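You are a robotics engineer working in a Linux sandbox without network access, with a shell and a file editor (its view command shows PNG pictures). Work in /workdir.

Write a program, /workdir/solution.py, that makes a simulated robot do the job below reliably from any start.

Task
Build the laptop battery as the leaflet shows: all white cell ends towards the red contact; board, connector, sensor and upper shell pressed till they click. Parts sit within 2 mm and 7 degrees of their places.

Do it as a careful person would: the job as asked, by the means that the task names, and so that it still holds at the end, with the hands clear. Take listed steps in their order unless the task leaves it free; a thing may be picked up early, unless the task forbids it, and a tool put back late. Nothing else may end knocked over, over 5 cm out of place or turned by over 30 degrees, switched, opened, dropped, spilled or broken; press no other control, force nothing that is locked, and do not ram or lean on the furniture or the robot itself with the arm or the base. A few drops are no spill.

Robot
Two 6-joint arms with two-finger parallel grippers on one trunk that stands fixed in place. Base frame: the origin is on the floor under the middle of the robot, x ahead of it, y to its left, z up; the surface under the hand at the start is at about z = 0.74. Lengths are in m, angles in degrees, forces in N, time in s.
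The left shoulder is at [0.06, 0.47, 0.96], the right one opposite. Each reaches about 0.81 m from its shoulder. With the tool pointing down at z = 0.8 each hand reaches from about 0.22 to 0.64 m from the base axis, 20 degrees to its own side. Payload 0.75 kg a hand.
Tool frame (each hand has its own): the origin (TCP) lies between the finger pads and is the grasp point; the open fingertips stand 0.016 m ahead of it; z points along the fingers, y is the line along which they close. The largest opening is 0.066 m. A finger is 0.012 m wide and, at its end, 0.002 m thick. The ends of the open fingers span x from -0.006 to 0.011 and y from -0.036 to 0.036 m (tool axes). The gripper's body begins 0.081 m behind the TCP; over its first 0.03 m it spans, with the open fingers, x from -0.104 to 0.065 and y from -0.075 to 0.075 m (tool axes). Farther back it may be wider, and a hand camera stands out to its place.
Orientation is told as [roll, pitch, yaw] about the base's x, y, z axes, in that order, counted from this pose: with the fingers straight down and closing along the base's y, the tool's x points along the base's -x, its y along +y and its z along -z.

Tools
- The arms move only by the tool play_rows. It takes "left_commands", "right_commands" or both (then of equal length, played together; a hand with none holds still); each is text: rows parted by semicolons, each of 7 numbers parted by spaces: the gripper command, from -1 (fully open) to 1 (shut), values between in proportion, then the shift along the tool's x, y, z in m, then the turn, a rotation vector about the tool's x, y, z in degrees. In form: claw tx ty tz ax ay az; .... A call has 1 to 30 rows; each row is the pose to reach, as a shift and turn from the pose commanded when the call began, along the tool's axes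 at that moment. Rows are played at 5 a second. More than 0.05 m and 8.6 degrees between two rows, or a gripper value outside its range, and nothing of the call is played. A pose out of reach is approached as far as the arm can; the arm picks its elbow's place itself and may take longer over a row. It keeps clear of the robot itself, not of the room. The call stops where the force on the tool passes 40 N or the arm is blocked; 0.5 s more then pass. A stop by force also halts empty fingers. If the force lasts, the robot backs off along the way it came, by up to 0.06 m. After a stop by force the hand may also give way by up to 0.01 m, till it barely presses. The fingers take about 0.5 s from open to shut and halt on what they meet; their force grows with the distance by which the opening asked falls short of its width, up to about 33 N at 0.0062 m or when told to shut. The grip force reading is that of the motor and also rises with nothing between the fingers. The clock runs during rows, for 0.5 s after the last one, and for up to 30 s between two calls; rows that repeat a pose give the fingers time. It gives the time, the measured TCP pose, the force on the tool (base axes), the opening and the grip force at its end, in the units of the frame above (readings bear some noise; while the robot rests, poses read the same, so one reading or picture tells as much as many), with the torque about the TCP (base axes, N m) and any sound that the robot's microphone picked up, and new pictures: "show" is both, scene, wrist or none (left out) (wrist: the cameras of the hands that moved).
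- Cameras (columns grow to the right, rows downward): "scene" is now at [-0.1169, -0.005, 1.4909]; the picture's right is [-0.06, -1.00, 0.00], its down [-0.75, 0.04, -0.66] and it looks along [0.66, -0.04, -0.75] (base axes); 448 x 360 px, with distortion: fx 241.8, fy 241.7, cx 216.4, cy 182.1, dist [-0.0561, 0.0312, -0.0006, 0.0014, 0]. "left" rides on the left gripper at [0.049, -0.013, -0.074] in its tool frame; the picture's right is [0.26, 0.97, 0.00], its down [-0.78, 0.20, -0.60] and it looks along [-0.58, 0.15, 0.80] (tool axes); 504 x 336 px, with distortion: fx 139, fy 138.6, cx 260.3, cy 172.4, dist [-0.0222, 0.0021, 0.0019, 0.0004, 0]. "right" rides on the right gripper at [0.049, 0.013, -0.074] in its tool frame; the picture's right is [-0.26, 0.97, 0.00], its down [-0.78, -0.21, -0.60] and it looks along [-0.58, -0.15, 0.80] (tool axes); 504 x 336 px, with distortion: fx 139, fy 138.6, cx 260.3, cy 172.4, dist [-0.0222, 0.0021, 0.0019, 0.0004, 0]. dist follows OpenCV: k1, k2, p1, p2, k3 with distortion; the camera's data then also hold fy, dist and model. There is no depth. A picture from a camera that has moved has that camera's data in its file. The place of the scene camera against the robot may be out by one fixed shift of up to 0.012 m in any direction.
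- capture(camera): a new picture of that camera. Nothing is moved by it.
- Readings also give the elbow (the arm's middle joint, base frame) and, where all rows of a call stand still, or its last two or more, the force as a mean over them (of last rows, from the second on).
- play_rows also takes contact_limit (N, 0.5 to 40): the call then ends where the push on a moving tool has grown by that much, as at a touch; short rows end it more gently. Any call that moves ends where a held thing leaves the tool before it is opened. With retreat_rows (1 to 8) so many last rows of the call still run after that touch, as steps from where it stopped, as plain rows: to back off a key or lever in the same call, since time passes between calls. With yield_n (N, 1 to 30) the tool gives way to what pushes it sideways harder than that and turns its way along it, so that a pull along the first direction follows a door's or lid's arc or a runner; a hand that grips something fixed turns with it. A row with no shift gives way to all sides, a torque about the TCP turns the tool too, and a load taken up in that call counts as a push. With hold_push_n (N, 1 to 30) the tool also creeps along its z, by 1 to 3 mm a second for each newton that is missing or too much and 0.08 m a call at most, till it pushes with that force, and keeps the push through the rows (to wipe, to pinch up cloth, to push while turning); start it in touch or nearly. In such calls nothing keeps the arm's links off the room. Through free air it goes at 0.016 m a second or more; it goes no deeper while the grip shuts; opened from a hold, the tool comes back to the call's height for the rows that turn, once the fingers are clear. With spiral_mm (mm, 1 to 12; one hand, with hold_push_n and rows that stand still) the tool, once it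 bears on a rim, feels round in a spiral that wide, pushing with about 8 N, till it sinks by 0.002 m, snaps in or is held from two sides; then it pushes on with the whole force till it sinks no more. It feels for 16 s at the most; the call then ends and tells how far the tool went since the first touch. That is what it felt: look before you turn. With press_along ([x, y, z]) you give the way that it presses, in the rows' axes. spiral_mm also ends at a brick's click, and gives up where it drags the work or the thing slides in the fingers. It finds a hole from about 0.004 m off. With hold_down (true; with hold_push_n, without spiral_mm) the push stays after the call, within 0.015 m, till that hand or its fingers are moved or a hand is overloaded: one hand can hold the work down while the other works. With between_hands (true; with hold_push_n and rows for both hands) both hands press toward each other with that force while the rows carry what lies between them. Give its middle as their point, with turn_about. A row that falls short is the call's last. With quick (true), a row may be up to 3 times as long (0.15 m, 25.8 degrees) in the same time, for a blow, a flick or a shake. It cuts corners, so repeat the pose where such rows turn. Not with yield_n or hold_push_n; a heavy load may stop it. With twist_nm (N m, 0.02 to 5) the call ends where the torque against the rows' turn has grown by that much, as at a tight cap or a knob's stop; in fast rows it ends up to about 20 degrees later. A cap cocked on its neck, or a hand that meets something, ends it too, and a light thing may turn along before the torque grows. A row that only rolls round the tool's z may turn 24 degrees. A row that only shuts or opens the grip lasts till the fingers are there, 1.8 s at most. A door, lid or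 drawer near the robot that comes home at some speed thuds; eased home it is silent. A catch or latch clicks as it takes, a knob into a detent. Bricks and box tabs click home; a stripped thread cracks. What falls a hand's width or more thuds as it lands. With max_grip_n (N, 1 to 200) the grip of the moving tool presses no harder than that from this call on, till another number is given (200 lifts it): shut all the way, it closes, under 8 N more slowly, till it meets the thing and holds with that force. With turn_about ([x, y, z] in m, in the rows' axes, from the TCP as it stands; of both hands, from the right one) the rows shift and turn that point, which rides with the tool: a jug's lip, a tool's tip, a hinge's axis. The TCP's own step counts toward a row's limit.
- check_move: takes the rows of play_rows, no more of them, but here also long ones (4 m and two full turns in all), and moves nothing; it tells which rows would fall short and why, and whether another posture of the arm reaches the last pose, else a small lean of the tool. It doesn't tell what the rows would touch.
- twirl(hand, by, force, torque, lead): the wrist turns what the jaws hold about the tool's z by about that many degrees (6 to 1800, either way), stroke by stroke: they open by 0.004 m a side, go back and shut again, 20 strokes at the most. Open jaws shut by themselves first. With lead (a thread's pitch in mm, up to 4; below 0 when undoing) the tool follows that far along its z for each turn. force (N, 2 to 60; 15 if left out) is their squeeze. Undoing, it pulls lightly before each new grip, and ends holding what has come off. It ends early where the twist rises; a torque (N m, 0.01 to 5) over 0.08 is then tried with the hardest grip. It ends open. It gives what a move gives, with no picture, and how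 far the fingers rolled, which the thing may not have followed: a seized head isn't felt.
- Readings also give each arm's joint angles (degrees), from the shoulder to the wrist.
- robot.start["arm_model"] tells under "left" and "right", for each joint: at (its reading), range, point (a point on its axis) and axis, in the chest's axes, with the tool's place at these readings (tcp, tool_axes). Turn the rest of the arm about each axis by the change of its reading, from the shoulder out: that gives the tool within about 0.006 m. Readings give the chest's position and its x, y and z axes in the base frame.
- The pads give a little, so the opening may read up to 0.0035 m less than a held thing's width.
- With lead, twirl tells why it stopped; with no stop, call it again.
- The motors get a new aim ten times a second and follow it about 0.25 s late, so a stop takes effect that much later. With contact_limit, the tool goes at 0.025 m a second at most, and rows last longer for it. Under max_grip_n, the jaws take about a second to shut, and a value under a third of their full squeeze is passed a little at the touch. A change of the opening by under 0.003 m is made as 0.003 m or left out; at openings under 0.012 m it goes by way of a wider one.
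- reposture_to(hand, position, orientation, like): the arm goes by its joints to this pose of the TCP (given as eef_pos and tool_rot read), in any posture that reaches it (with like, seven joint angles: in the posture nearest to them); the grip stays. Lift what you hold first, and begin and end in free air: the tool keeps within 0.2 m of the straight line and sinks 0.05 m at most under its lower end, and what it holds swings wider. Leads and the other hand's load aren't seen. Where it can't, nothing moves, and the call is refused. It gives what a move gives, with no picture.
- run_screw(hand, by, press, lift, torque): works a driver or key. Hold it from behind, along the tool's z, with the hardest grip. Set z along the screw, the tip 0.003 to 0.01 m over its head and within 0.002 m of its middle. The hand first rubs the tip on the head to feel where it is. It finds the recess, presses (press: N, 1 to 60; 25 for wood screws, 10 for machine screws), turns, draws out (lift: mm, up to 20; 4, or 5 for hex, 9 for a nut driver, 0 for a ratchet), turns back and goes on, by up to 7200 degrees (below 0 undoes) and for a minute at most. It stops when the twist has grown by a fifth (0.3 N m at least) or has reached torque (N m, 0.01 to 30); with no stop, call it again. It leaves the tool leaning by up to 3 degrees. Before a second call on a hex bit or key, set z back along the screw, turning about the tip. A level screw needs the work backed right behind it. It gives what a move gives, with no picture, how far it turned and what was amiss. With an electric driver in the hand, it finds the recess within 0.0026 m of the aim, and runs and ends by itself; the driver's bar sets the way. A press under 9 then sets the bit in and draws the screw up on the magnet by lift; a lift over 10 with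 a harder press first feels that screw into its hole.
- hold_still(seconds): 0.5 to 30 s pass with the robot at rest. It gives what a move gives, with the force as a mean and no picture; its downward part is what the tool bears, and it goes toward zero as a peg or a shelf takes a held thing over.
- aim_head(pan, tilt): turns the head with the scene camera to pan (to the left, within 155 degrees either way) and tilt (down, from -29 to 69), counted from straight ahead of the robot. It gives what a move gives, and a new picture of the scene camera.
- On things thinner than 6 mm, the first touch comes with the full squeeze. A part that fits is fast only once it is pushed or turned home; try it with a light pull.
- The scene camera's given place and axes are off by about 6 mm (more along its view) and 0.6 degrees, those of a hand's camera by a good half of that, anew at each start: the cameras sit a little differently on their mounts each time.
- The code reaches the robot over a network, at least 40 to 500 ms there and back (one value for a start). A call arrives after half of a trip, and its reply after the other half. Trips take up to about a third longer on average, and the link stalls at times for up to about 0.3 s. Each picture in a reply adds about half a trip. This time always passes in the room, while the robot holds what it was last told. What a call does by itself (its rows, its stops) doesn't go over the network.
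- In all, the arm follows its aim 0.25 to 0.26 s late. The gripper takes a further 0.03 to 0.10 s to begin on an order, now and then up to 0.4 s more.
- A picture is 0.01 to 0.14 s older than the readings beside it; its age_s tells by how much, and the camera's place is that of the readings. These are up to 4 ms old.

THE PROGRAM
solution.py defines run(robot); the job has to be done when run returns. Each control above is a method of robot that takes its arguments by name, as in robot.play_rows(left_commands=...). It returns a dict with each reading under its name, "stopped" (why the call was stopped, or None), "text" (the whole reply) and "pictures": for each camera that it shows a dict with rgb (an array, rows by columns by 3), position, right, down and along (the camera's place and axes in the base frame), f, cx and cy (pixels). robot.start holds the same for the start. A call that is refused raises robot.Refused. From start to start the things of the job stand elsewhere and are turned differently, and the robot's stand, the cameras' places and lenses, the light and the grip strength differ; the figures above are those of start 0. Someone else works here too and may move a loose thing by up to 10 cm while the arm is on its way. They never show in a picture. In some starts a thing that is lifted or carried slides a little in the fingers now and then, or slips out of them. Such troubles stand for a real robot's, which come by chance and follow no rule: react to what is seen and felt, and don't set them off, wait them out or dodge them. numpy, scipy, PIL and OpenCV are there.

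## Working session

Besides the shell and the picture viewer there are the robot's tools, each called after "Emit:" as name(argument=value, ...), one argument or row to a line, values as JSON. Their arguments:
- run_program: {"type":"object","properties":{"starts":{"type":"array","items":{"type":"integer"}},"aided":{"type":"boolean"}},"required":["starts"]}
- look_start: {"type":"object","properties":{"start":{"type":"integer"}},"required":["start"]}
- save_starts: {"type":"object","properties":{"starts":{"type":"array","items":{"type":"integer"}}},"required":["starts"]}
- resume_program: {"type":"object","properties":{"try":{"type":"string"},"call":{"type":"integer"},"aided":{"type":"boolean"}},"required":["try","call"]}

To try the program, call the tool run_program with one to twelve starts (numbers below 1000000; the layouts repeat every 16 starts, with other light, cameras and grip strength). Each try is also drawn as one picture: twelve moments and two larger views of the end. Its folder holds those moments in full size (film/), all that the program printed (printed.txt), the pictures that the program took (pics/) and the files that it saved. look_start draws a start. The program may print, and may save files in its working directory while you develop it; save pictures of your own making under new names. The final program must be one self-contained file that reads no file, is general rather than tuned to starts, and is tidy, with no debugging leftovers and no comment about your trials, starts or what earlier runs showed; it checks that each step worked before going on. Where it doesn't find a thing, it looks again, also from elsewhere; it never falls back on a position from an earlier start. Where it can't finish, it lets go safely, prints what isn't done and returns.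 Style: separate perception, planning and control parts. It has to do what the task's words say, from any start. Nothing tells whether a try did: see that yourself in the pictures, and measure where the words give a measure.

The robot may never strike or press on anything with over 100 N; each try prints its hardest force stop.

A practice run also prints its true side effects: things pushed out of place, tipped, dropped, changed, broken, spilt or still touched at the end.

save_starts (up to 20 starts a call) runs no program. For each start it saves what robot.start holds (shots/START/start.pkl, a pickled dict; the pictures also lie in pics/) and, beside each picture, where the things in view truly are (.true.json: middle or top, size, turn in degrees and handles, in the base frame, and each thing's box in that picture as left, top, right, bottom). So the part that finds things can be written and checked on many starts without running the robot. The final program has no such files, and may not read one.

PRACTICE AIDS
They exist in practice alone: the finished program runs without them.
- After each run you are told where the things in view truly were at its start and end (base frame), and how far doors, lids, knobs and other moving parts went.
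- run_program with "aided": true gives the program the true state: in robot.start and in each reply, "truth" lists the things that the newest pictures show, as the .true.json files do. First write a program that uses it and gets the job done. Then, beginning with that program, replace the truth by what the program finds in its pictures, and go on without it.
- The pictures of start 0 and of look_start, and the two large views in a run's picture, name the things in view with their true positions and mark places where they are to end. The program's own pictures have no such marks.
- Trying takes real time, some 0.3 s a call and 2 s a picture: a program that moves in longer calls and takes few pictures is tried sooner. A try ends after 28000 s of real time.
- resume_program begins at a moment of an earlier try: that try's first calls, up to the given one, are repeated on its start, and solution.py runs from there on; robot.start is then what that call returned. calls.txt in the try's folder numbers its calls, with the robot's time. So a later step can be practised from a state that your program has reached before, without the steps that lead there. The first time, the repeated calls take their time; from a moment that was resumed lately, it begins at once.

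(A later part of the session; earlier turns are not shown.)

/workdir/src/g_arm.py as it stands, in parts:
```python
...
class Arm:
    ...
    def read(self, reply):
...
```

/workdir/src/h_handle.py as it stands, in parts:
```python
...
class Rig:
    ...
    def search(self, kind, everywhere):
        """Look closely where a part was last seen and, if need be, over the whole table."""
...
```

View /workdir/v/a.png

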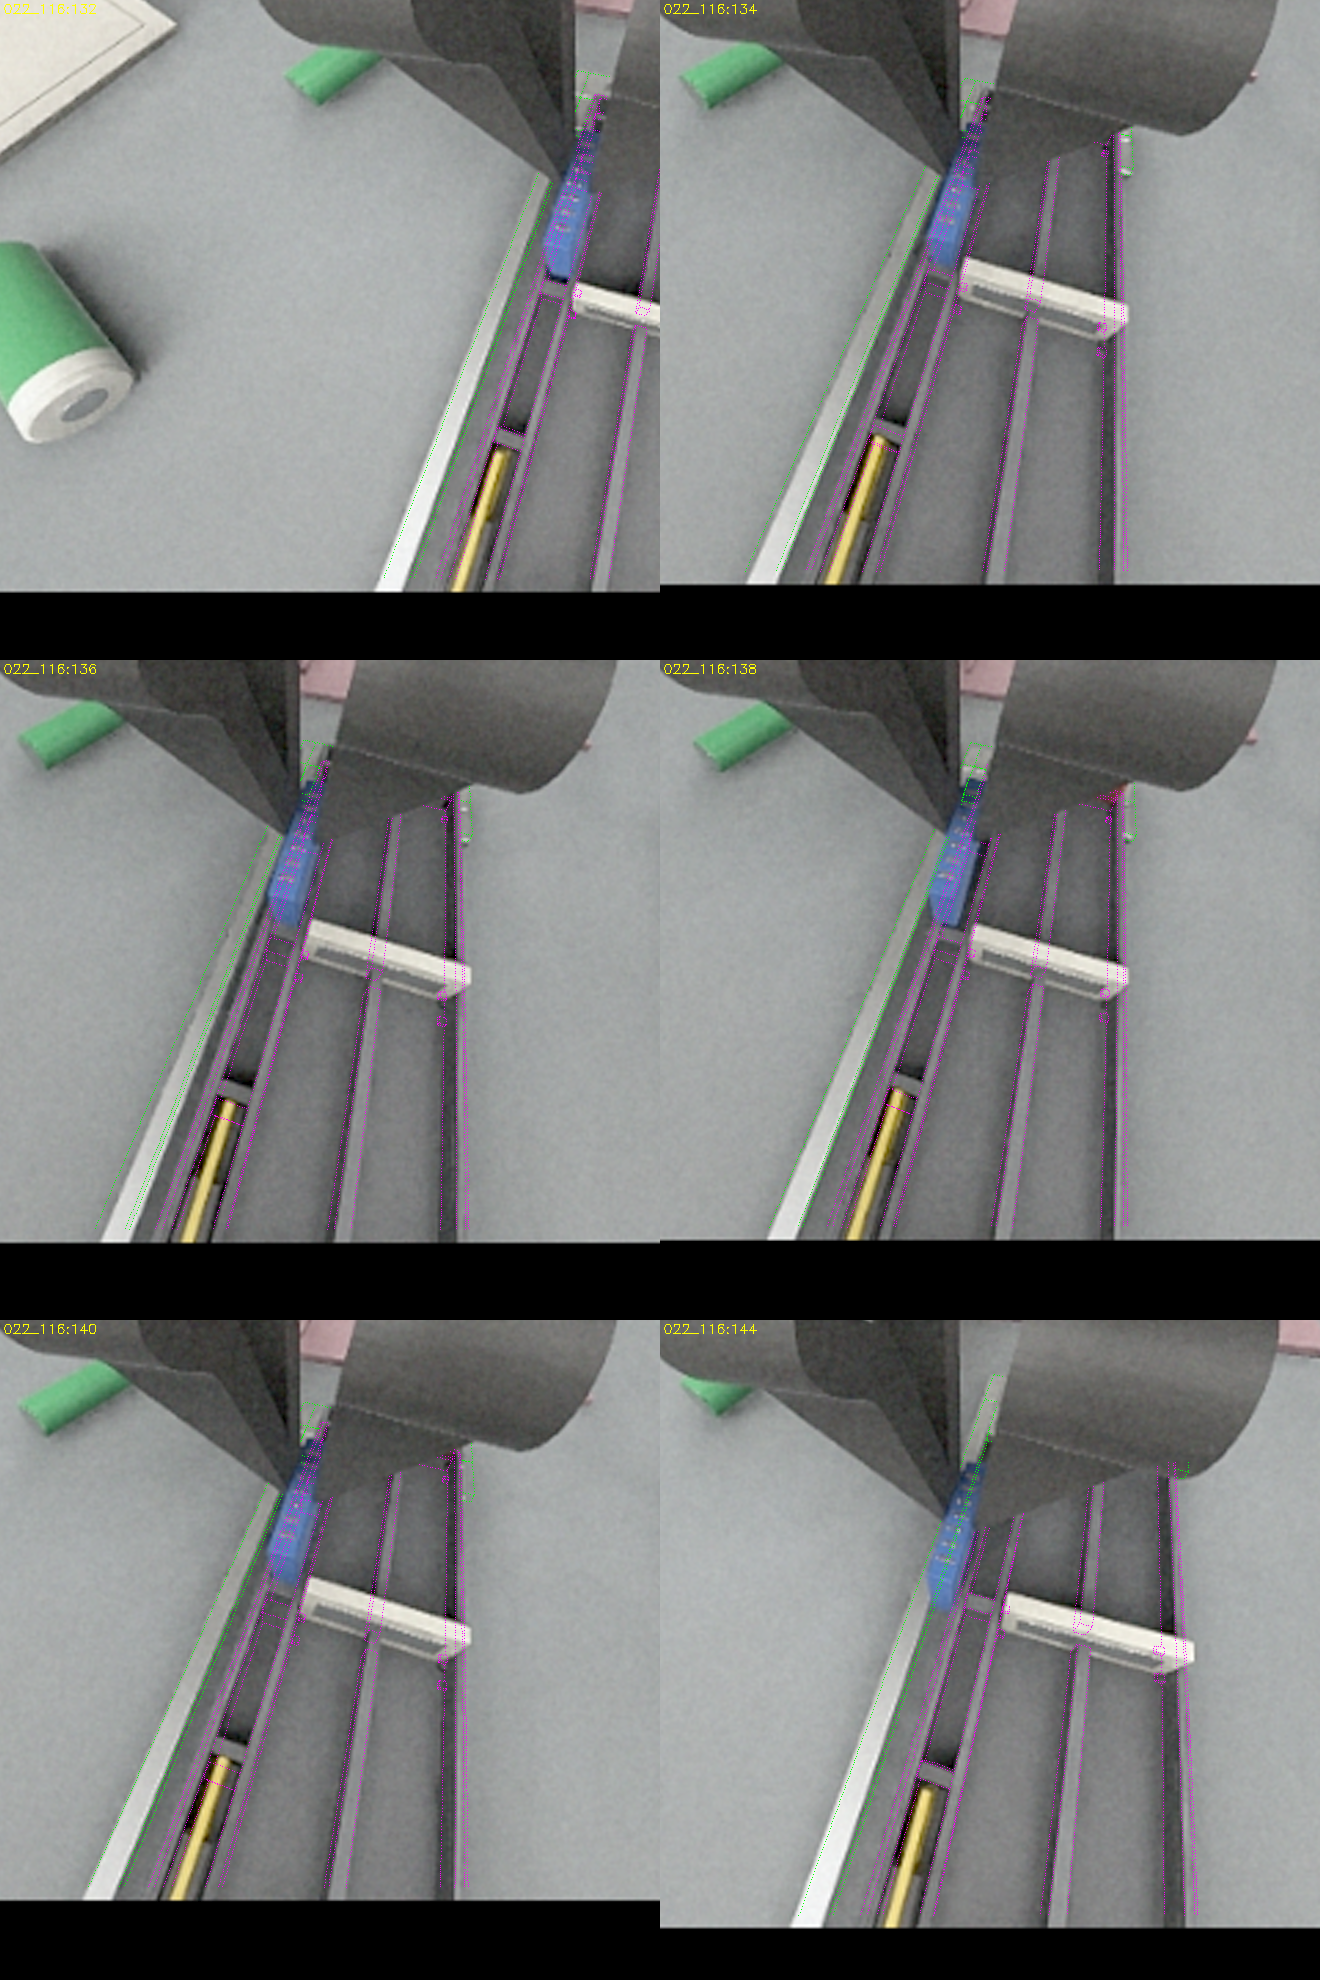

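```bash
cd /workdir && sed -n '/STEP 5/,$p' runs/022_start116/log.txt | grep -v "pins side" | cut -c1-150 | sed -n '40,75p'; python3 - <<'E'
import glob,re
for f in sorted(glob.glob('runs/01[7-9]_*/log.txt')+glob.glob('runs/02[0-2]_*/log.txt')):
    L=open(f).read().split('\n'); step=None
    for i,l in enumerate(L):
        m=re.search(r'STEP (\d+)',l)
        if m: step=int(m.group(1))
        if ' felt ' in l:
            nxt=[x for x in L[i+1:i+6] if 'shell' in x][:1]
            tr=[x for x in L[i-3:i] if 'truth held' in x][-1:]
            dips=[]
            for x in L[i+1:]:
                if 'STEP' in x or 'felt' in x: break
                if ' dip ' in x: dips.append(x.split()[4])
            e=re.search(r'err \[(.*?)\]',tr[0]).group(1) if tr else ''
            print(f[5:17],step,l.split('] ')[1][5:].replace('toe','').replace('heel','').replace('back','b').replace('across','a'),'| err',e,'|',re.search(r'agr (\S+)',nxt[0]).group(1),nxt[0].split('[')[-1][:-1].split()[:3],dips[:5])
E
```

```text
[311 788]  fit 130 held connector agr 0.35 len 148 [0.0 -0.1 0.8 -0.0 0.0 0.2] share 0.40 [0.0 -46.2]
[311 788]    truth held err [-0.3 0.1 1.4] tool [-0.2 -0.3 -1.4] start off 2.1 tilt 10 
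[312 792]  fit 131 shell left agr 0.38 len 2634 [0.1 0.2 0.3 0.4 -0.6 -0.3]
[312 792]  fit 132 held connector agr 0.30 len 150 [0.0 0.0 -0.1 0.4 -0.5 0.3] share 0.32 [0.0]
[312 792]    truth held err [0.6 -0.1 1.1] tool [-0.1 0.6 -1.1] start off 1.2 tilt 1 
[316 798] felt toe 7.0 heel 7.1 back -0.1 across -0.6 error -2.0
[317 800]  fit 133 shell left agr 0.35 len 2712 [1.3 -1.2 4.7 0.6 -0.2 -0.1]
[317 800]  fit 134 held connector agr 0.30 len 140 [-0.2 0.0 -0.2 -1.8 -0.6 0.1] share 0.20 [0.0]
[317 800]    truth held err [-1.2 0.1 -1.9] tool [0.4 -1.3 1.8] start off 2.5 tilt 10 
[321 806] hover toe 11.1 heel 16.9 back 2.6 across 0.0
[322 808] dip toe 7.2 heel 13.0 back 1.5 across 0.7 wanted 2.2
[324 811]  fit 135 shell left agr 0.34 len 2725 [-0.3 -1.3 5.1 0.8 -1.3 -0.2]
[324 811]  fit 136 held connector agr 0.37 len 146 [-0.2 -0.1 0.2 1.4 -0.5 0.1] share 0.24 [0.0]
[324 811]    truth held err [-0.8 -0.3 -3.8] tool [0.4 -0.7 3.8] start off 3.7 tilt 9 
[324 811] hover toe 11.2 heel 17.5 back 3.7 across 0.3
[325 814] dip toe 6.4 heel 12.5 back 4.3 across 1.6 wanted 2.2
[327 817]  fit 137 shell left agr 0.37 len 2559 [-0.8 2.5 -1.8 -0.3 0.9 0.1]
[327 817]  fit 138 held connector agr 0.37 len 150 [0.2 0.0 0.1 0.9 0.9 0.2] share 0.28 [0.0]
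[327 817]    truth held err [-0.6 -0.3 -3.0] tool [0.1 -0.6 3.0] start off 3.0 tilt 8 
[329 820] hover toe 12.4 heel 18.4 back 3.1 across 0.3
[330 822] dip toe 6.3 heel 12.6 back 4.3 across 0.4 wanted 2.2
[332 826]  fit 139 shell left agr 0.32 len 2679 [0.5 3.6 4.5 0.4 -1.0 -0.4]
[332 826]  fit 140 held connector agr 0.38 len 149 [-0.1 -0.0 -0.1 -0.2 -0.0 0.3] share 0.25 [0.0]
[332 826]    truth held err [1.1 -1.4 -4.6] tool [-0.5 1.1 4.8] start off 5.0 tilt 9 
[332 826] hover toe 11.4 heel 17.6 back 4.8 across -0.3
[333 828] dip toe 5.0 heel 10.9 back 4.4 across -0.8 wanted 2.2
[334 830] slide toe 4.4 heel 10.3 back 1.0 across 1.1
[335 832] heel toe 5.7 heel 7.4 back 0.4 across 0.3
[336 833] slide toe 6.9 heel 12.7 back 0.1 across 0.4
[337 835] heel toe 9.4 heel 10.9 back -2.5 across 3.4
[338 836] heel toe 9.6 heel 11.0 back -2.3 across 3.6
[339 838] heel toe 9.7 heel 11.4 back -2.9 across 3.0
[340 840] slide toe 10.0 heel 15.5 back -3.0 across 3.1
[341 841] heel toe 10.5 heel 12.0 back -4.8 across 5.6
[342 842] heel toe 9.7 heel 11.0 back -5.7 across 7.3
[343 844] heel toe 9.9 heel 11.4 back -5.8 across 8.2
019_start80/ 5  8.6  8.9 b 2.4 a -0.6 error -0.3 | err 0.4 -0.3 -0.2 | 0.38 ['0.2', '0.2', '0.1'] ['4.9', '4.9']
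019_start80/ 5  12.6  12.3 b -0.0 a 2.7 error 3.4 | err 0.2 3.8 4.6 | 0.53 ['-0.9', '-0.5', '0.1'] ['6.2', '6.4', '6.6']
019_start80/ 5  7.2  7.3 b 0.4 a -1.5 error -1.8 | err 0.6 0.4 -2.1 | 0.36 ['0.3', '-0.2', '0.4'] ['2.9', '3.3', '2.2']
019_start80/ 6  6.4  6.4 b -0.3 a -0.6 error -2.7 | err 0.2 0.4 -1.5 | 0.34 ['0.3', '0.4', '-0.3'] ['10.0', '9.8', '9.6', '6.8', '4.1']
019_start81/ 5  7.6  7.8 b 1.0 a -1.3 error -1.4 | err 0.7 -0.5 -1.5 | 0.36 ['0.2', '-0.3', '0.0'] ['2.4']
019_start81/ 6  7.5  7.5 b 0.5 a -2.0 error -1.5 | err 0.1 0.4 -2.3 | 0.41 ['1.2', '0.1', '-0.2'] ['9.0', '2.8']
019_start82/ 5  6.9  6.7 b -0.5 a -1.8 error -2.3 | err -0.7 -0.8 -2.5 | 0.39 ['0.4', '0.3', '-0.1'] ['3.6']
019_start82/ 6  8.2  8.1 b -0.2 a -0.8 error -0.9 | err 1.0 0.2 -0.6 | 0.36 ['-0.6', '-1.2', '-0.5'] ['3.9']
019_start83/ 5  9.0  9.3 b 2.4 a -0.9 error 0.1 | err 1.0 -0.0 -0.7 | 0.39 ['0.0', '0.3', '0.4'] ['3.1']
019_start83/ 6  4.1  4.2 b 0.1 a -0.1 error -4.9 | err 0.8 -0.8 -2.3 | 0.35 ['0.7', '-0.2', '0.4'] ['1.9']
019_start85/ 5  8.8  9.0 b 0.9 a -1.7 error -0.2 | err -0.1 -0.1 0.0 | 0.39 ['-0.2', '0.1', '-0.1'] ['4.5']
019_start85/ 6  8.1  8.1 b 0.1 a -1.0 error -1.0 | err 0.4 -0.0 -0.8 | 0.44 ['-0.8', '-0.5', '-0.1'] ['4.2']
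019_start86/ 5  7.9  8.1 b 0.5 a -2.3 error -1.0 | err 0.4 0.6 -0.4 | 0.42 ['-0.0', '0.6', '-0.7'] ['3.8', '7.3', '7.5', '7.8', '11.7']
019_start86/ 6  5.8  5.9 b 1.7 a 0.2 error -3.2 | err -0.3 -2.7 -3.5 | 0.34 ['-0.3', '1.2', '0.8'] ['3.9']
019_start87/ 5  9.3  9.6 b 1.2 a -1.8 error 0.4 | err 0.5 0.2 0.6 | 0.37 ['-0.3', '0.5', '-1.0'] ['2.7']
019_start87/ 6  4.1  4.1 b 1.0 a -0.1 error -5.0 | err 0.6 0.6 -2.1 | 0.41 ['0.3', '-0.3', '-0.4'] ['1.6', '2.4', '1.7']
019_start89/ 5  7.3  7.3 b 0.0 a -1.9 error -1.8 | err 0.2 -0.1 -1.7 | 0.40 ['-0.4', '-0.9', '0.2'] ['9.4', '4.5']
019_start89/ 6  5.8  5.8 b -1.0 a -2.9 error -3.3 | err 0.5 2.2 -2.9 | 0.48 ['0.5', '1.0', '-0.1'] ['3.5']
019_start90/ 5  7.4  7.7 b 1.4 a -1.4 error -1.5 | err 0.4 0.3 -1.6 | 0.34 ['0.8', '-0.7', '0.3'] ['4.3']
019_start90/ 6  8.2  8.3 b 1.1 a -1.2 error -0.8 | err 0.1 0.4 -0.9 | 0.48 ['-0.4', '0.2', '1.1'] ['3.3']
019_start91/ 5  6.9  7.2 b 0.6 a 0.6 error -2.0 | err -0.2 0.9 -1.0 | 0.48 ['0.3', '0.4', '-0.1'] ['10.7', '3.8', '5.0', '3.3', '5.6']
019_start91/ 5  7.3  7.4 b 1.9 a 0.4 error -1.7 | err 0.1 0.4 -0.4 | 0.41 ['-0.1', '0.6', '-0.2'] ['10.7', '10.9', '5.6', '10.7', '11.0']
019_start91/ 5  8.9  8.7 b -2.1 a -0.9 error -0.2 | err 0.5 1.6 -2.5 | 0.37 ['0.7', '0.8', '1.9'] ['3.7']
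019_start91/ 6  7.5  7.6 b 2.4 a 0.7 error -1.5 | err 1.1 0.0 -0.6 | 0.40 ['-0.3', '-0.2', '-0.2'] ['4.9']
019_start93/ 5  6.5  6.4 b 0.0 a -1.8 error -2.6 | err 0.9 -1.1 -1.7 | 0.42 ['0.6', '-0.6', '0.0'] ['4.7', '10.1', '9.9', '2.9', '3.0']
019_start93/ 5  8.4  8.3 b -0.3 a -2.3 error -0.7 | err 0.2 0.2 -0.4 | 0.43 ['-1.0', '-0.7', '0.2'] ['9.1', '2.7']
019_start93/ 6  6.3  6.3 b 0.7 a -1.8 error -2.7 | err 1.1 0.7 -2.7 | 0.40 ['0.7', '0.6', '-0.5'] ['9.7', '3.7']
019_start95/ 5  9.0  9.2 b 1.2 a -0.6 error 0.1 | err 1.1 -0.6 -0.1 | 0.42 ['-0.2', '0.5', '0.4'] ['8.4', '7.7', '7.4', '7.5', '5.0']
019_start95/ 6  7.5  7.6 b 2.5 a -0.3 error -1.5 | err 0.7 0.7 -0.2 | 0.40 ['-0.1', '0.1', '0.0'] ['5.1']
020_start102 5  7.0  7.2 b 1.6 a -2.0 error -1.9 | err 0.3 0.8 -1.2 | 0.43 ['-0.6', '0.8', '-0.9'] ['3.6']
020_start102 6  5.9  6.0 b 0.8 a 0.8 error -3.1 | err 0.8 -2.3 -2.3 | 0.36 ['0.3', '0.2', '0.2'] ['4.0']
020_start106 5  7.2  7.4 b 1.7 a -1.8 error -1.7 | err -0.0 0.3 -1.5 | 0.36 ['-0.4', '0.0', '0.0'] ['3.5']
020_start106 6  7.4  7.5 b 1.3 a -0.6 error -1.6 | err 0.1 1.8 -1.5 | 0.51 ['0.8', '0.7', '0.4'] ['9.4', '3.1']
020_start106 6  8.4  8.5 b 0.8 a -1.1 error -0.6 | err 1.2 -0.8 -0.8 | 0.37 ['-0.3', '0.1', '-0.3'] ['4.0']
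020_start107 5  7.2  7.3 b 0.4 a 0.6 error -1.8 | err 1.0 -0.0 -0.9 | 0.37 ['-0.2', '0.3', '0.7'] ['5.1']
020_start107 6  6.9  7.0 b 1.0 a 0.0 error -2.1 | err 0.7 0.4 -1.3 | 0.37 ['-0.1', '0.4', '0.5'] ['4.8']
020_start107 6  6.5  6.6 b 0.5 a -2.3 error -2.5 | err 0.8 2.7 -3.0 | 0.45 ['0.3', '0.5', '0.3'] ['4.5']
020_start107 6  6.8  6.8 b -0.9 a -0.6 error -2.2 | err 0.9 2.5 -2.3 | 0.47 ['0.4', '0.8', '0.2'] ['4.9']
020_start107 6  7.6  7.7 b 0.8 a -1.4 error -1.4 | err 0.8 0.3 -1.0 | 0.38 ['-0.5', '-0.7', '-0.3'] ['8.2', '3.6']
020_start109 5  6.3  6.5 b -0.5 a -0.0 error -2.6 | err 0.3 -0.9 -1.3 | 0.42 ['0.0', '-2.1', '2.5'] ['5.1']
020_start109 6  7.2  7.3 b 1.2 a -0.8 error -1.8 | err 0.6 1.4 -2.4 | 0.45 ['0.3', '-0.2', '-0.4'] ['9.0', '3.8']
020_start96/ 5  9.2  9.5 b 1.8 a 0.1 error 0.3 | err 0.5 -0.1 1.2 | 0.42 ['0.3', '0.2', '0.3'] ['4.6']
020_start96/ 6  6.3  6.3 b -1.3 a -1.1 error -2.8 | err 0.6 1.5 -2.6 | 0.29 ['0.7', '1.0', '0.3'] ['3.1']
020_start98/ 5  5.5  5.6 b 1.1 a -1.9 error -3.5 | err 0.1 -1.0 -3.5 | 0.44 ['-1.0', '-0.4', '0.5'] ['2.2']
020_start98/ 6  8.6  8.5 b -1.1 a -1.7 error -0.5 | err 1.5 -0.2 -0.6 | 0.39 ['-1.1', '-0.9', '0.4'] ['8.0', '7.6', '7.4', '3.8']
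021_start110 5  8.1  8.2 b 0.5 a -1.5 error -0.9 | err 0.5 0.4 -0.7 | 0.43 ['-0.7', '1.3', '-0.6'] ['3.7']
021_start110 6  6.2  6.2 b -0.2 a -2.6 error -2.9 | err 1.2 -2.9 -3.0 | 0.37 ['0.6', '-1.3', '0.3'] ['3.0']
021_start110 6  9.9  10.1 b 2.2 a -0.6 error 0.9 | err 0.6 -0.5 1.2 | 0.38 ['-0.1', '-0.2', '-0.4'] ['3.6']
021_start111 5  6.5  6.6 b 0.1 a 1.0 error -2.5 | err 0.4 -1.1 -1.6 | 0.31 ['0.6', '0.3', '2.3'] ['12.0', '7.6', '6.9', '5.3']
021_start111 6  6.7  6.7 b -0.6 a -2.6 error -2.4 | err 0.9 1.3 -2.5 | 0.47 ['0.7', '0.6', '0.4'] ['4.1']
021_start112 5  10.1  10.2 b 1.5 a -1.2 error 1.1 | err 1.2 -0.5 0.8 | 0.44 ['0.1', '0.3', '0.1'] ['2.1']
021_start112 6  6.6  6.5 b -1.0 a -1.7 error -2.5 | err 0.1 -0.7 -3.1 | 0.40 ['-0.2', '-1.0', '0.2'] ['8.7', '3.7']
021_start115 5  8.3  8.5 b 1.1 a -1.8 error -0.7 | err 1.0 -0.2 -0.8 | 0.39 ['-0.4', '-0.1', '0.1'] ['5.2']
021_start115 6  7.9  8.1 b 2.7 a -1.6 error -1.1 | err 0.8 0.2 -1.2 | 0.31 ['-0.2', '-0.2', '-0.5'] ['4.1']
021_start122 5  6.7  6.8 b 0.3 a 1.2 error -2.3 | err 1.0 -0.6 -1.3 | 0.37 ['0.2', '-0.9', '-0.7'] ['4.2']
021_start122 6  7.8  7.8 b -0.6 a -1.4 error -1.3 | err -0.1 0.8 -1.4 | 0.51 ['0.1', '-0.1', '0.1'] ['3.8']
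021_start123 5  8.8  9.0 b 1.0 a -2.3 error -0.1 | err 0.3 -0.4 0.1 | 0.42 ['0.5', '-0.1', '-0.3'] ['1.9']
021_start123 6  7.6  7.6 b 0.6 a -1.4 error -1.5 | err 0.8 0.6 -1.3 | 0.42 ['1.1', '0.2', '-0.6'] ['3.8']
022_start113 5  7.3  7.7 b 0.9 a 0.3 error -1.6 | err 0.6 -0.1 -0.8 | 0.27 ['-0.1', '0.2', '2.5'] ['5.9', '11.6', '10.6', '11.6', '13.3']
022_start113 5  12.7  13.0 b 1.2 a -0.3 error 3.8 | err -3.7 -0.7 0.3 | 0.24 ['0.2', '0.9', '-0.7'] ['12.1', '11.7', '12.1', '12.2', '12.1']
022_start113 5  10.5  10.8 b 1.7 a -0.7 error 1.6 | err -0.7 -1.2 -1.5 | 0.23 ['-0.4', '-1.9', '1.0'] ['2.0', '17.6', '7.1', '2.6', '20.7']
022_start113 5  11.9  12.4 b 2.1 a -0.1 error 3.1 | err -0.9 -0.2 -0.2 | 0.14 ['0.5', '0.4', '-0.2'] ['1.9']
022_start116 5  7.0  7.1 b -0.1 a -0.6 error -2.0 | err 0.6 -0.1 1.1 | 0.35 ['1.3', '-1.2', '4.7'] ['7.2', '6.4', '6.3', '5.0']
022_start116 5  7.9  7.9 b -1.0 a -0.6 error -1.1 | err 0.2 1.0 0.6 | 0.38 ['0.3', '-1.2', '-0.4'] ['4.4']
022_start117 5  7.3  7.4 b 0.8 a -1.0 error -1.7 | err -0.4 -0.0 -0.5 | 0.40 ['-0.0', '0.2', '-0.3'] ['10.6', '3.8']
022_start117 6  8.4  8.3 b 0.1 a -1.3 error -0.7 | err 0.4 -0.4 -1.2 | 0.41 ['-0.2', '-0.4', '0.1'] ['2.3']
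022_start130 5  9.5  9.4 b 1.1 a -2.6 error 0.4 | err -1.0 0.1 1.0 | 0.41 ['-0.1', '0.0', '0.2'] ['6.6', '2.9']
022_start130 6  7.2  7.2 b -1.4 a -0.6 error -1.8 | err 0.6 1.4 -1.6 | 0.34 ['-0.0', '0.6', '-0.4'] ['3.6']
022_start131 5  6.9  7.0 b 0.6 a -1.9 error -2.1 | err 0.3 -0.5 -2.2 | 0.41 ['-0.3', '-0.1', '-0.5'] ['2.4']
022_start131 6  8.2  8.3 b -0.3 a -0.8 error -0.8 | err 1.1 0.5 -0.6 | 0.42 ['0.4', '-0.4', '0.0'] ['3.3']
022_start137 5  7.6  7.9 b 0.6 a -1.2 error -1.3 | err 0.0 -0.1 -1.1 | 0.42 ['-0.5', '-0.8', '-0.3'] ['4.0']
022_start137 6  7.0  7.1 b 1.7 a -0.5 error -2.0 | err 1.1 1.0 -1.6 | 0.44 ['-0.4', '-0.0', '0.3'] ['2.5']
022_start138 5  6.7  6.8 b -1.2 a 0.3 error -2.3 | err 0.7 0.8 -1.5 | 0.34 ['-0.8', '0.4', '0.3'] ['4.2']
022_start138 6  7.4  7.4 b 0.2 a -1.7 error -1.7 | err -0.0 2.2 -1.6 | 0.48 ['1.4', '0.6', '0.1'] ['3.5']
```

```bash
cd /workdir && sed -n '/^class Entry/,/^class Planner/p' src/f_plan.py; grep -n "def entry" -A32 src/f_plan.py
```

```text
class Entry:
    """The way of a part into its seat with one end, the toe, ahead of the other, the heel.
    deep: how high the toe is as it slides. low, slant: its height and the share of the tilt as the heel goes in.
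    Neither may bring the part to bear on its catch. last: where it is let go; a cell's fingers must stay
    above the parts beside it."""

    State = collections.namedtuple("State", "toe heel back across")

    def __init__(self, kind, seat, end):
        self.kind, self.seat, self.end = kind, seat, end
        self.toe, self.heel = (shift(0, side * kind.half[1], -kind.half[2]) for side in (end, -end))
        self.ahead, self.aside = end * seat[:3, 1], seat[:3, 0]
        rise = 2 * kind.half[1] * np.sin(np.radians(kind.tilt))
        self.deep = max(kind.mouth - rise, kind.catch - 0.3 * rise)
        self.slant = min(0.6, (kind.mouth - kind.catch - 2.4) / (0.7 * rise))
        self.low = max(self.deep - 1, kind.catch - 0.3 * self.slant * rise - 0.5)
        self.last = self.pose(11.5, across=-1) if kind is CELL else seat

    def pose(self, height, tilt=0.0, back=0.0, across=0.0, yaw=0.0):
        """The part with its toe that far over, behind and beside its place, and a share of the tilt."""
        tilted = about(self.toe, [0, 0, 0, -self.end * tilt * self.kind.tilt, 0, 0])
        return self.seat @ shift(across, -self.end * back, height) @ tilted @ turn(Z, yaw)

    def state(self, T):
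        toe, heel = ((inv(self.seat @ point) @ T @ point)[:3, 3] for point in (self.toe, self.heel))
        return self.State(toe[2], heel[2], -self.end * toe[1], toe[0])


class Planner:
219:    def entry(self, part, place):
220-        """The cost, the symmetry and the way for putting a part in as it is held; or None."""
221-        costs = self.place_costs(part.holder, part, place, inv(part.in_hand)[None], np.array([part.width]), 0.0)[..., 0]
222-        end, spin = np.unravel_index(costs.argmin(), costs.shape)
223-        if np.isfinite(costs.min()):
224-            return costs.min(), inv(part.kind.alike[spin]), Entry(part.kind, self.bench.seat(place), (1, -1)[end])
225-
226-    def holds(self, part, place):
227-        """The least cost of bringing a part to its place, and the series of grasps for that: it may change
228-        hands twice, of which the first time by way of the table. If it is held, that grasp is the first."""
229-        grasps, plans, starts = GRASPS[part.kind], [(np.inf, None)], []
230-        ends = {arm: self.place_costs(arm, part, place, grasps.tools, grasps.widths).min((0, 1)) + 2 * grasps.costs
231-                for arm in self.arms}
232-        if part.holder:
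233-            held, direct = Grasp(part.holder, inv(part.in_hand), part.width), self.entry(part, place)
234-            starts.append((0.0, held, UPRIGHT, lambda: grasps.passing(held.tool, held.width)))
235-            plans += [(direct[0] + 2 * grasps.cost_like(held.tool), [held])] if direct else []
236-        for arm in () if part.holder else self.arms:
237-            costs = self.pick_costs(arm, part)
238-            spins, costs = part.kind.alike[costs.argmin(0)], costs.min(0)
239-            for k in {*self.cheapest(costs), *self.cheapest(costs + ends[arm])[:1]}:
240-                grasp = Grasp(arm, spins[k] @ grasps.tools[k], grasps.widths[k])
241-                starts.append((costs[k], grasp, spins[k], functools.partial(grasps.passing_from, k)))
242-                plans.append((costs[k] + ends[arm][k], [grasp]))
243-        best, fee = min(plans, key=lambda plan: plan[0]), self.REGRASP + 0.5 * part.regrasps
244-        starts.sort(key=lambda start: start[0])
245-        for cost, *start in starts:
246-            best = self.by_hand_over(part, ends, best, fee, cost + fee + 5 * (part.kind is LID), *start)
247-        for cost, grasp, *_ in starts[:4]:
248-            best = self.by_stopover(part, ends, best, fee, cost + fee + grasps.cost_like(grasp.tool), grasp)
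249-        return best
250-
251-    def by_hand_over(self, part, ends, best, fee, start, grasp, spin, passing):
```

```bash
cd /workdir && python3 - <<'E'
import glob,re
import numpy as np
N=[]
for f in sorted(glob.glob('runs/01[9]_*/log.txt')+glob.glob('runs/02[0-2]_*/log.txt')):
    step=None; out=[]; prev=''
    for l in open(f):
        m=re.search(r'STEP (\d+)',l)
        if m: step=int(m.group(1))
        m=re.search(r'fit (\d+) shell (\w+) agr ([\d.-]+) len (\d+) \[(.*)\]',l)
        if m and step is not None:
            x=np.array(m.group(5).split(),float); n=np.linalg.norm(x); N.append(n)
            if n>3.6 and float(m.group(3))>=0.2: out.append('s%d f%s a%s n%.1f(%s)'%(step,m.group(1),m.group(3),n,prev))
        elif 'truth' not in l and 'pins' not in l and 'fit' not in l: prev=l.split()[2]
    if out: print(f[5:17],out[:8])
print(len(N),np.percentile(N,[50,75,90,95,98,99]))
E
```

```text
019_start86/ ['s5 f121 a0.37 n3.8(dip)', 's5 f127 a0.30 n7.0(slide)', 's5 f129 a0.32 n4.1(level)', 's6 f145 a0.35 n3.9(plan)', 's6 f149 a0.34 n4.3(felt)']
019_start91/ ['s5 f164 a0.35 n3.7(plan)', 's5 f166 a0.37 n3.6(plan)', 's5 f168 a0.37 n4.4(felt)']
020_start102 ['s13 f219 a0.33 n5.0(plan)']
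020_start109 ['s5 f100 a0.42 n3.7(felt)']
020_start98/ ['s5 f119 a0.41 n3.6(press)']
021_start111 ['s5 f103 a0.31 n5.2(dip)', 's5 f107 a0.20 n5.5(dip)']
021_start114 ['s0 f25 a0.34 n8.4(dip)', 's1 f85 a0.34 n3.8(down)']
021_start122 ['s12 f251 a0.23 n3.8(review)']
022_start113 ['s5 f114 a0.27 n3.7(felt)', 's5 f122 a0.26 n5.9(dip)', 's5 f134 a0.25 n4.6(plan)', 's5 f158 a0.22 n5.0(plan)', 's5 f166 a0.40 n5.5(down)', 's5 f168 a0.46 n4.1(down)', 's5 f176 a0.28 n4.4(dip)', 's5 f178 a0.27 n3.8(slide)']
022_start116 ['s5 f133 a0.35 n5.1(felt)', 's5 f135 a0.34 n5.5(dip)', 's5 f139 a0.32 n5.9(dip)', 's5 f143 a0.40 n4.0(down)']
2056 [1.24699478 1.65227116 2.13775071 2.48344381 3.22333875 3.88110075]
```

```bash
cd /workdir && cat dev/lib.py dev/resurvey.py dev/py; head -c 1500 runs/022_start139/calls.txt; ls runs/022_start139/pics | head -50; sed -n '/^class Fit/,$p' src/c_fit.py
```

```text
import glob,pickle,sys,time,os,json
sys.path.insert(0,'/workdir/dev')
for _f in sorted(glob.glob('/workdir/src/[a-z]_*.py')): exec(compile(open(_f).read(),_f,'exec'))
from mont import mont,bgr,zoom
np.set_printoptions(suppress=True,linewidth=200,precision=2)
if 'TABLE_TONE' not in globals(): TABLE_TONE=np.array([125.,132,138])
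def overlay(view,bodies,others=(),crop=None,z=4,gamma=0.6,reach=400,col=(0,255,0)):
    o=Outline(view,bodies,others,reach)
    px=o.locate(o.edges(bodies))[0] if len(o.edge) else np.zeros((0,2))
    if crop is None:
        lo=np.maximum(px.min(0)-8,0).astype(int); hi=np.minimum(px.max(0)+8,[view.width,view.height]).astype(int); crop=(*lo,*hi)
    im=bgr({'rgb':view.rgb.clip(0,255).astype(np.uint8)},crop,z,False,gamma)
    for u,v in (px-crop[:2]+.5)*z:
        if 0<=u<im.shape[1] and 0<=v<im.shape[0]: im[int(v),int(u)]=col
    return im
def load(run): return pickle.load(open(glob.glob('/workdir/runs/%s/D.pkl'%run)[0],'rb'))
def pic(d): return d['o']['pictures'][d['side']]
def trace_fit(*a): pass
def trace_call(*a): pass
def note(*a): pass
def survey(s):
    D=load('012_start%d'%s); views=[]
    for d in D['views']:
        v=View(d['pic']); v.pose,v.tool,v.gap,v.q,v.side=d['pose'],d['tool'],d['gap'],d['q'],d['side']; views.append(v)
    S=View(D['scene']); S.rgb*=table_gain(S,D['shell'])
    for vs in(views[:9],views[9:]):
        g=np.median([table_gain(v,D['shell']) for v in vs[:4]],0)
        for v in vs: v.rgb*=g
    return D,views,S
def truth_pose(t):
    T=shift(np.array(t['centre'])*1000); n=t['name']
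    if 'contact' in n: return T@turn(Z,t['yaw'])
    if n in('control board','connector','heat sensor'): return T@turn(Z,t['yaw']+270)@turn(Y,t['tilt'])
    return T@turn(Z,t['yaw']+90)@turn(X,0)
def truth_parts(s):
    names={k.name:k for k in KINDS}; seen={}
    for f in sorted(glob.glob('/workdir/shots/%d/pics/*.true.json'%(s%16))):
        for t in json.load(open(f))['things']:
            if t['name'] in names: seen[tuple(t['centre'])]=(names[t['name']],truth_pose(t))
    return list(seen.values())

SHELL_AT=lambda s:np.array([448+50*(s%16 in(9,10,11)),[-40,60,-90,60,160,10,110,10,-40,-40,60,60,-40,-40,110,60][s%16],740.])
class FakeArm:
    def __init__(s,side):
        s.side,s.sign=side,1 if side=='left' else -1; s.chain=Chain([60,470*s.sign,960]); s.calibration=Calibration(s.chain); s.opening=66; s.mishaps=[]
        s.q=s.calibration.posture(pointing([300,380*s.sign,1010],-30*s.sign))
    def solids(s): return []
    tool=property(lambda s:s.calibration.tool(s.q))
def describe(T):
    return 'lean %.0f'%np.degrees(np.arccos(-T[2,2]))
def load_state(run,k):
    S=pickle.load(open(glob.glob('/workdir/runs/%s*/st/%d.pkl'%(run,k))[0],'rb')); B=Bench(); B.shell,B.play=S['shell'],S['play']
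    B.clutter=Clutter.__new__(Clutter); B.clutter.__dict__.update(S['clutter'])
    for d in S['parts']:
        p=Part(KINDS[d['kind']],d['lying']); p.__dict__.update(d,kind=p.kind); p.place=None if d['place'] is None else p.kind.places[d['place']]; B.parts.append(p)
    arms=[FakeArm('left'),FakeArm('right')]
    arms[1].other,arms[0].other=arms
    for a,d in zip(arms,S['arms']): a.calibration.x,a.calibration.P,a.calibration.q=d['cal']; a.mount=d['mount']
    return B,arms,Planner(B,arms)
def trace_case(*a): pass
from lib import *
def all_runs(): return [os.path.dirname(os.path.dirname(f)) for f in sorted(glob.glob('/workdir/runs/*/st/0.pkl'))]
def _pic(f):
    j=json.load(open(f)); j['rgb']=cv2.imread(f[:-5]+'.png')[:,:,::-1]; return j
def layout_truth(s):
    """kind, pose of all parts at the start of a layout, from every run's printed truth and the shots"""
    names={k.name:k for k in KINDS}; seen={}
    for f in glob.glob('/workdir/shots/*/pics/*.true.json'):
        if int(f.split('/')[-3])%16!=s%16: continue
        for t in json.load(open(f))['things']:
            if t['name'] in names: seen[t['name'],tuple(np.round(t['centre'],2)[:2])]=(names[t['name']],truth_pose(t))
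    return list(seen.values())
def resurvey(d):
    S=pickle.load(open(d+'/st/0.pkl','rb')); s=int(d.split('start')[-1]); views=[]
    num=lambda f:int(os.path.basename(f).split('_')[0])
    for side,sign,A in zip(('left','right'),(1,-1),S['arms']):
        fs=sorted(glob.glob('%s/pics/*_%s.json'%(d,side)),key=num)[1:10]
        chain=Chain([60,470*sign,960]); cal=Calibration(chain); cal.x,cal.P,cal.q=A['cal']
        R=np.array([[.26*sign,.97,0],[-.78,.205*sign,-.6],[-.58,.15*sign,.8]]).T
        m=pickle.load(open('/workdir/dev/mount0.pkl','rb'))[side]
        for f,gap in zip(fs,(66,66,66,66,66,66,36,66,36)):
            v=View(_pic(f),A['gain']); v.q=chain.inverse(v.told@inv(m)); v.gap=gap; v.side=side
            cal.move_to(v.q); v.tool=cal.tool(v.q); v.pose=v.tool@A['mount']; v.file=f; views.append(v)
    sc=View(_pic(sorted(glob.glob(d+'/pics/*_scene.json'),key=num)[1])); sc.rgb*=table_gain(sc,S['shell'])
    F=S['shell']@shift(-SHELL_AT(s))
    return S,views,sc,[(k,F@T) for k,T in layout_truth(s)]
#!/bin/bash
cd /workdir; OMP_NUM_THREADS=1 OPENBLAS_NUM_THREADS=1 PYTHONPATH=/workdir/dev:$PYTHONPATH python3 "$@"
1 0.9 s reposture_to
2 3.5 s play_rows
3 4.7 s reposture_to
4 7.0 s play_rows
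5 7.5 s capture
6 10.3 s play_rows
7 12.8 s play_rows
8 15.6 s play_rows
9 18.0 s play_rows
10 22.8 s play_rows
11 26.6 s play_rows
12 31.6 s play_rows
13 34.3 s play_rows
14 39.3 s play_rows
15 41.8 s play_rows
16 45.2 s play_rows
17 55.4 s play_rows
18 60.3 s play_rows
19 63.3 s play_rows
20 68.3 s play_rows
21 69.6 s play_rows
22 74.6 s play_rows
23 77.7 s play_rows
24 81.3 s play_rows
25 92.9 s play_rows
26 97.8 s play_rows
27 100.4 s play_rows
28 105.3 s play_rows
29 110.3 s play_rows
30 111.3 s play_rows
31 116.4 s play_rows
32 119.8 s play_rows
33 124.4 s play_rows
34 135.8 s play_rows
35 137.1 s play_rows
000_left.json
000_left.png
000_right.json
000_right.png
000_scene.json
000_scene.png
006_scene.json
006_scene.png
007_left.json
007_left.png
008_left.json
008_left.png
010_left.json
010_left.png
011_left.json
011_left.png
013_left.json
013_left.png
014_left.json
014_left.png
018_left.json
018_left.png
021_left.json
021_left.png
022_left.json
022_left.png
026_left.json
026_left.png
027_left.json
027_left.png
030_left.json
030_left.png
033_left.json
033_left.png
035_left.json
035_left.png
039_left.json
039_left.png
041_left.json
041_left.png
044_left.json
044_left.png
047_left.json
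047_left.png
048_left.json
048_left.png
class Fit:
    """Fits parameters, which are expected within `spread` of zero, to pictures. A sight is a
    view, a function from the parameters to (shape, pose) pairs, and bodies that may hide them."""

    def __init__(self, sights, spread, x=None, reach=260.0):
        self.sights, self.spread, self.reach = sights, np.asarray(spread, float), reach
        self.x = np.zeros(len(spread)) if x is None else np.array(x, float)
        self.information = np.zeros((len(spread), len(spread)))
        self.agreement = self.length = 0.0

    def outlines(self):
        found = [(Outline(view, place(self.x), others, self.reach), place) for view, place, others in self.sights]
        return [(outline, place) for outline, place in found if len(outline.edge) >= 10]

    def search(self, scales=(3.0, 1.6, 0.8), swarm=1500):
        """Move to the best agreement that a swarm finds as it is narrowed scale by scale."""
        parts = [(outline, *outline.linearise(place, self.x, self.spread)) for outline, place in self.outlines()]
        if not parts:
            return self
        chance, size = np.random.default_rng(len(parts[0][2])), len(self.x)
        across = np.concatenate([part[-1] for part in parts], 1)
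        steps = np.r_[np.zeros((1, size)), chance.normal(size=(swarm, size))]
        for scale in np.repeat(scales, 3):
            score = np.mean([outline.scores(points + np.tensordot(steps, moves, 1), normals, chosen, scale)
                             for outline, chosen, points, normals, moves, _ in parts], 0)
            best = steps[np.argsort(0.002 * ((steps + self.x / self.spread) ** 2).sum(1) - score)[:20]]
            tight = 4 * np.eye(size) + across @ across.T * size / (across.shape[1] * scale ** 2)
            noise = chance.normal(size=(300, size)) @ np.linalg.inv(np.linalg.cholesky(tight))
            steps = np.r_[best, np.repeat(best, 15, 0) + noise]
        self.x = self.x + best[0] * self.spread
        return self

    def refine(self, smoothing=(1.0, 0.6)):
        prior = np.diag(self.spread ** -2.0)
        for smooth in smoothing:
            outlines = self.outlines()
            for _ in range(5 if outlines else 0):
                H, g = map(sum, zip(*(outline.equations(place, self.x, smooth) for outline, place in outlines)))
                step = np.linalg.solve(H + prior, g - prior @ self.x)
                self.x, self.information = self.x + 1.2 * step, H
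                if step @ H @ step < 1.0:
                    break
        return self.rate(outlines)

    def rate(self, outlines):
        self.length = sum(len(outline.edge) for outline, _ in outlines)
        self.agreement = sum(len(outline.edge) * outline.agreement(place(self.x))
                             for outline, place in outlines) / max(self.length, 1)
        return self

    @property
    def covariance(self):
        return np.linalg.inv(self.information + np.diag(self.spread ** -2.0))
```

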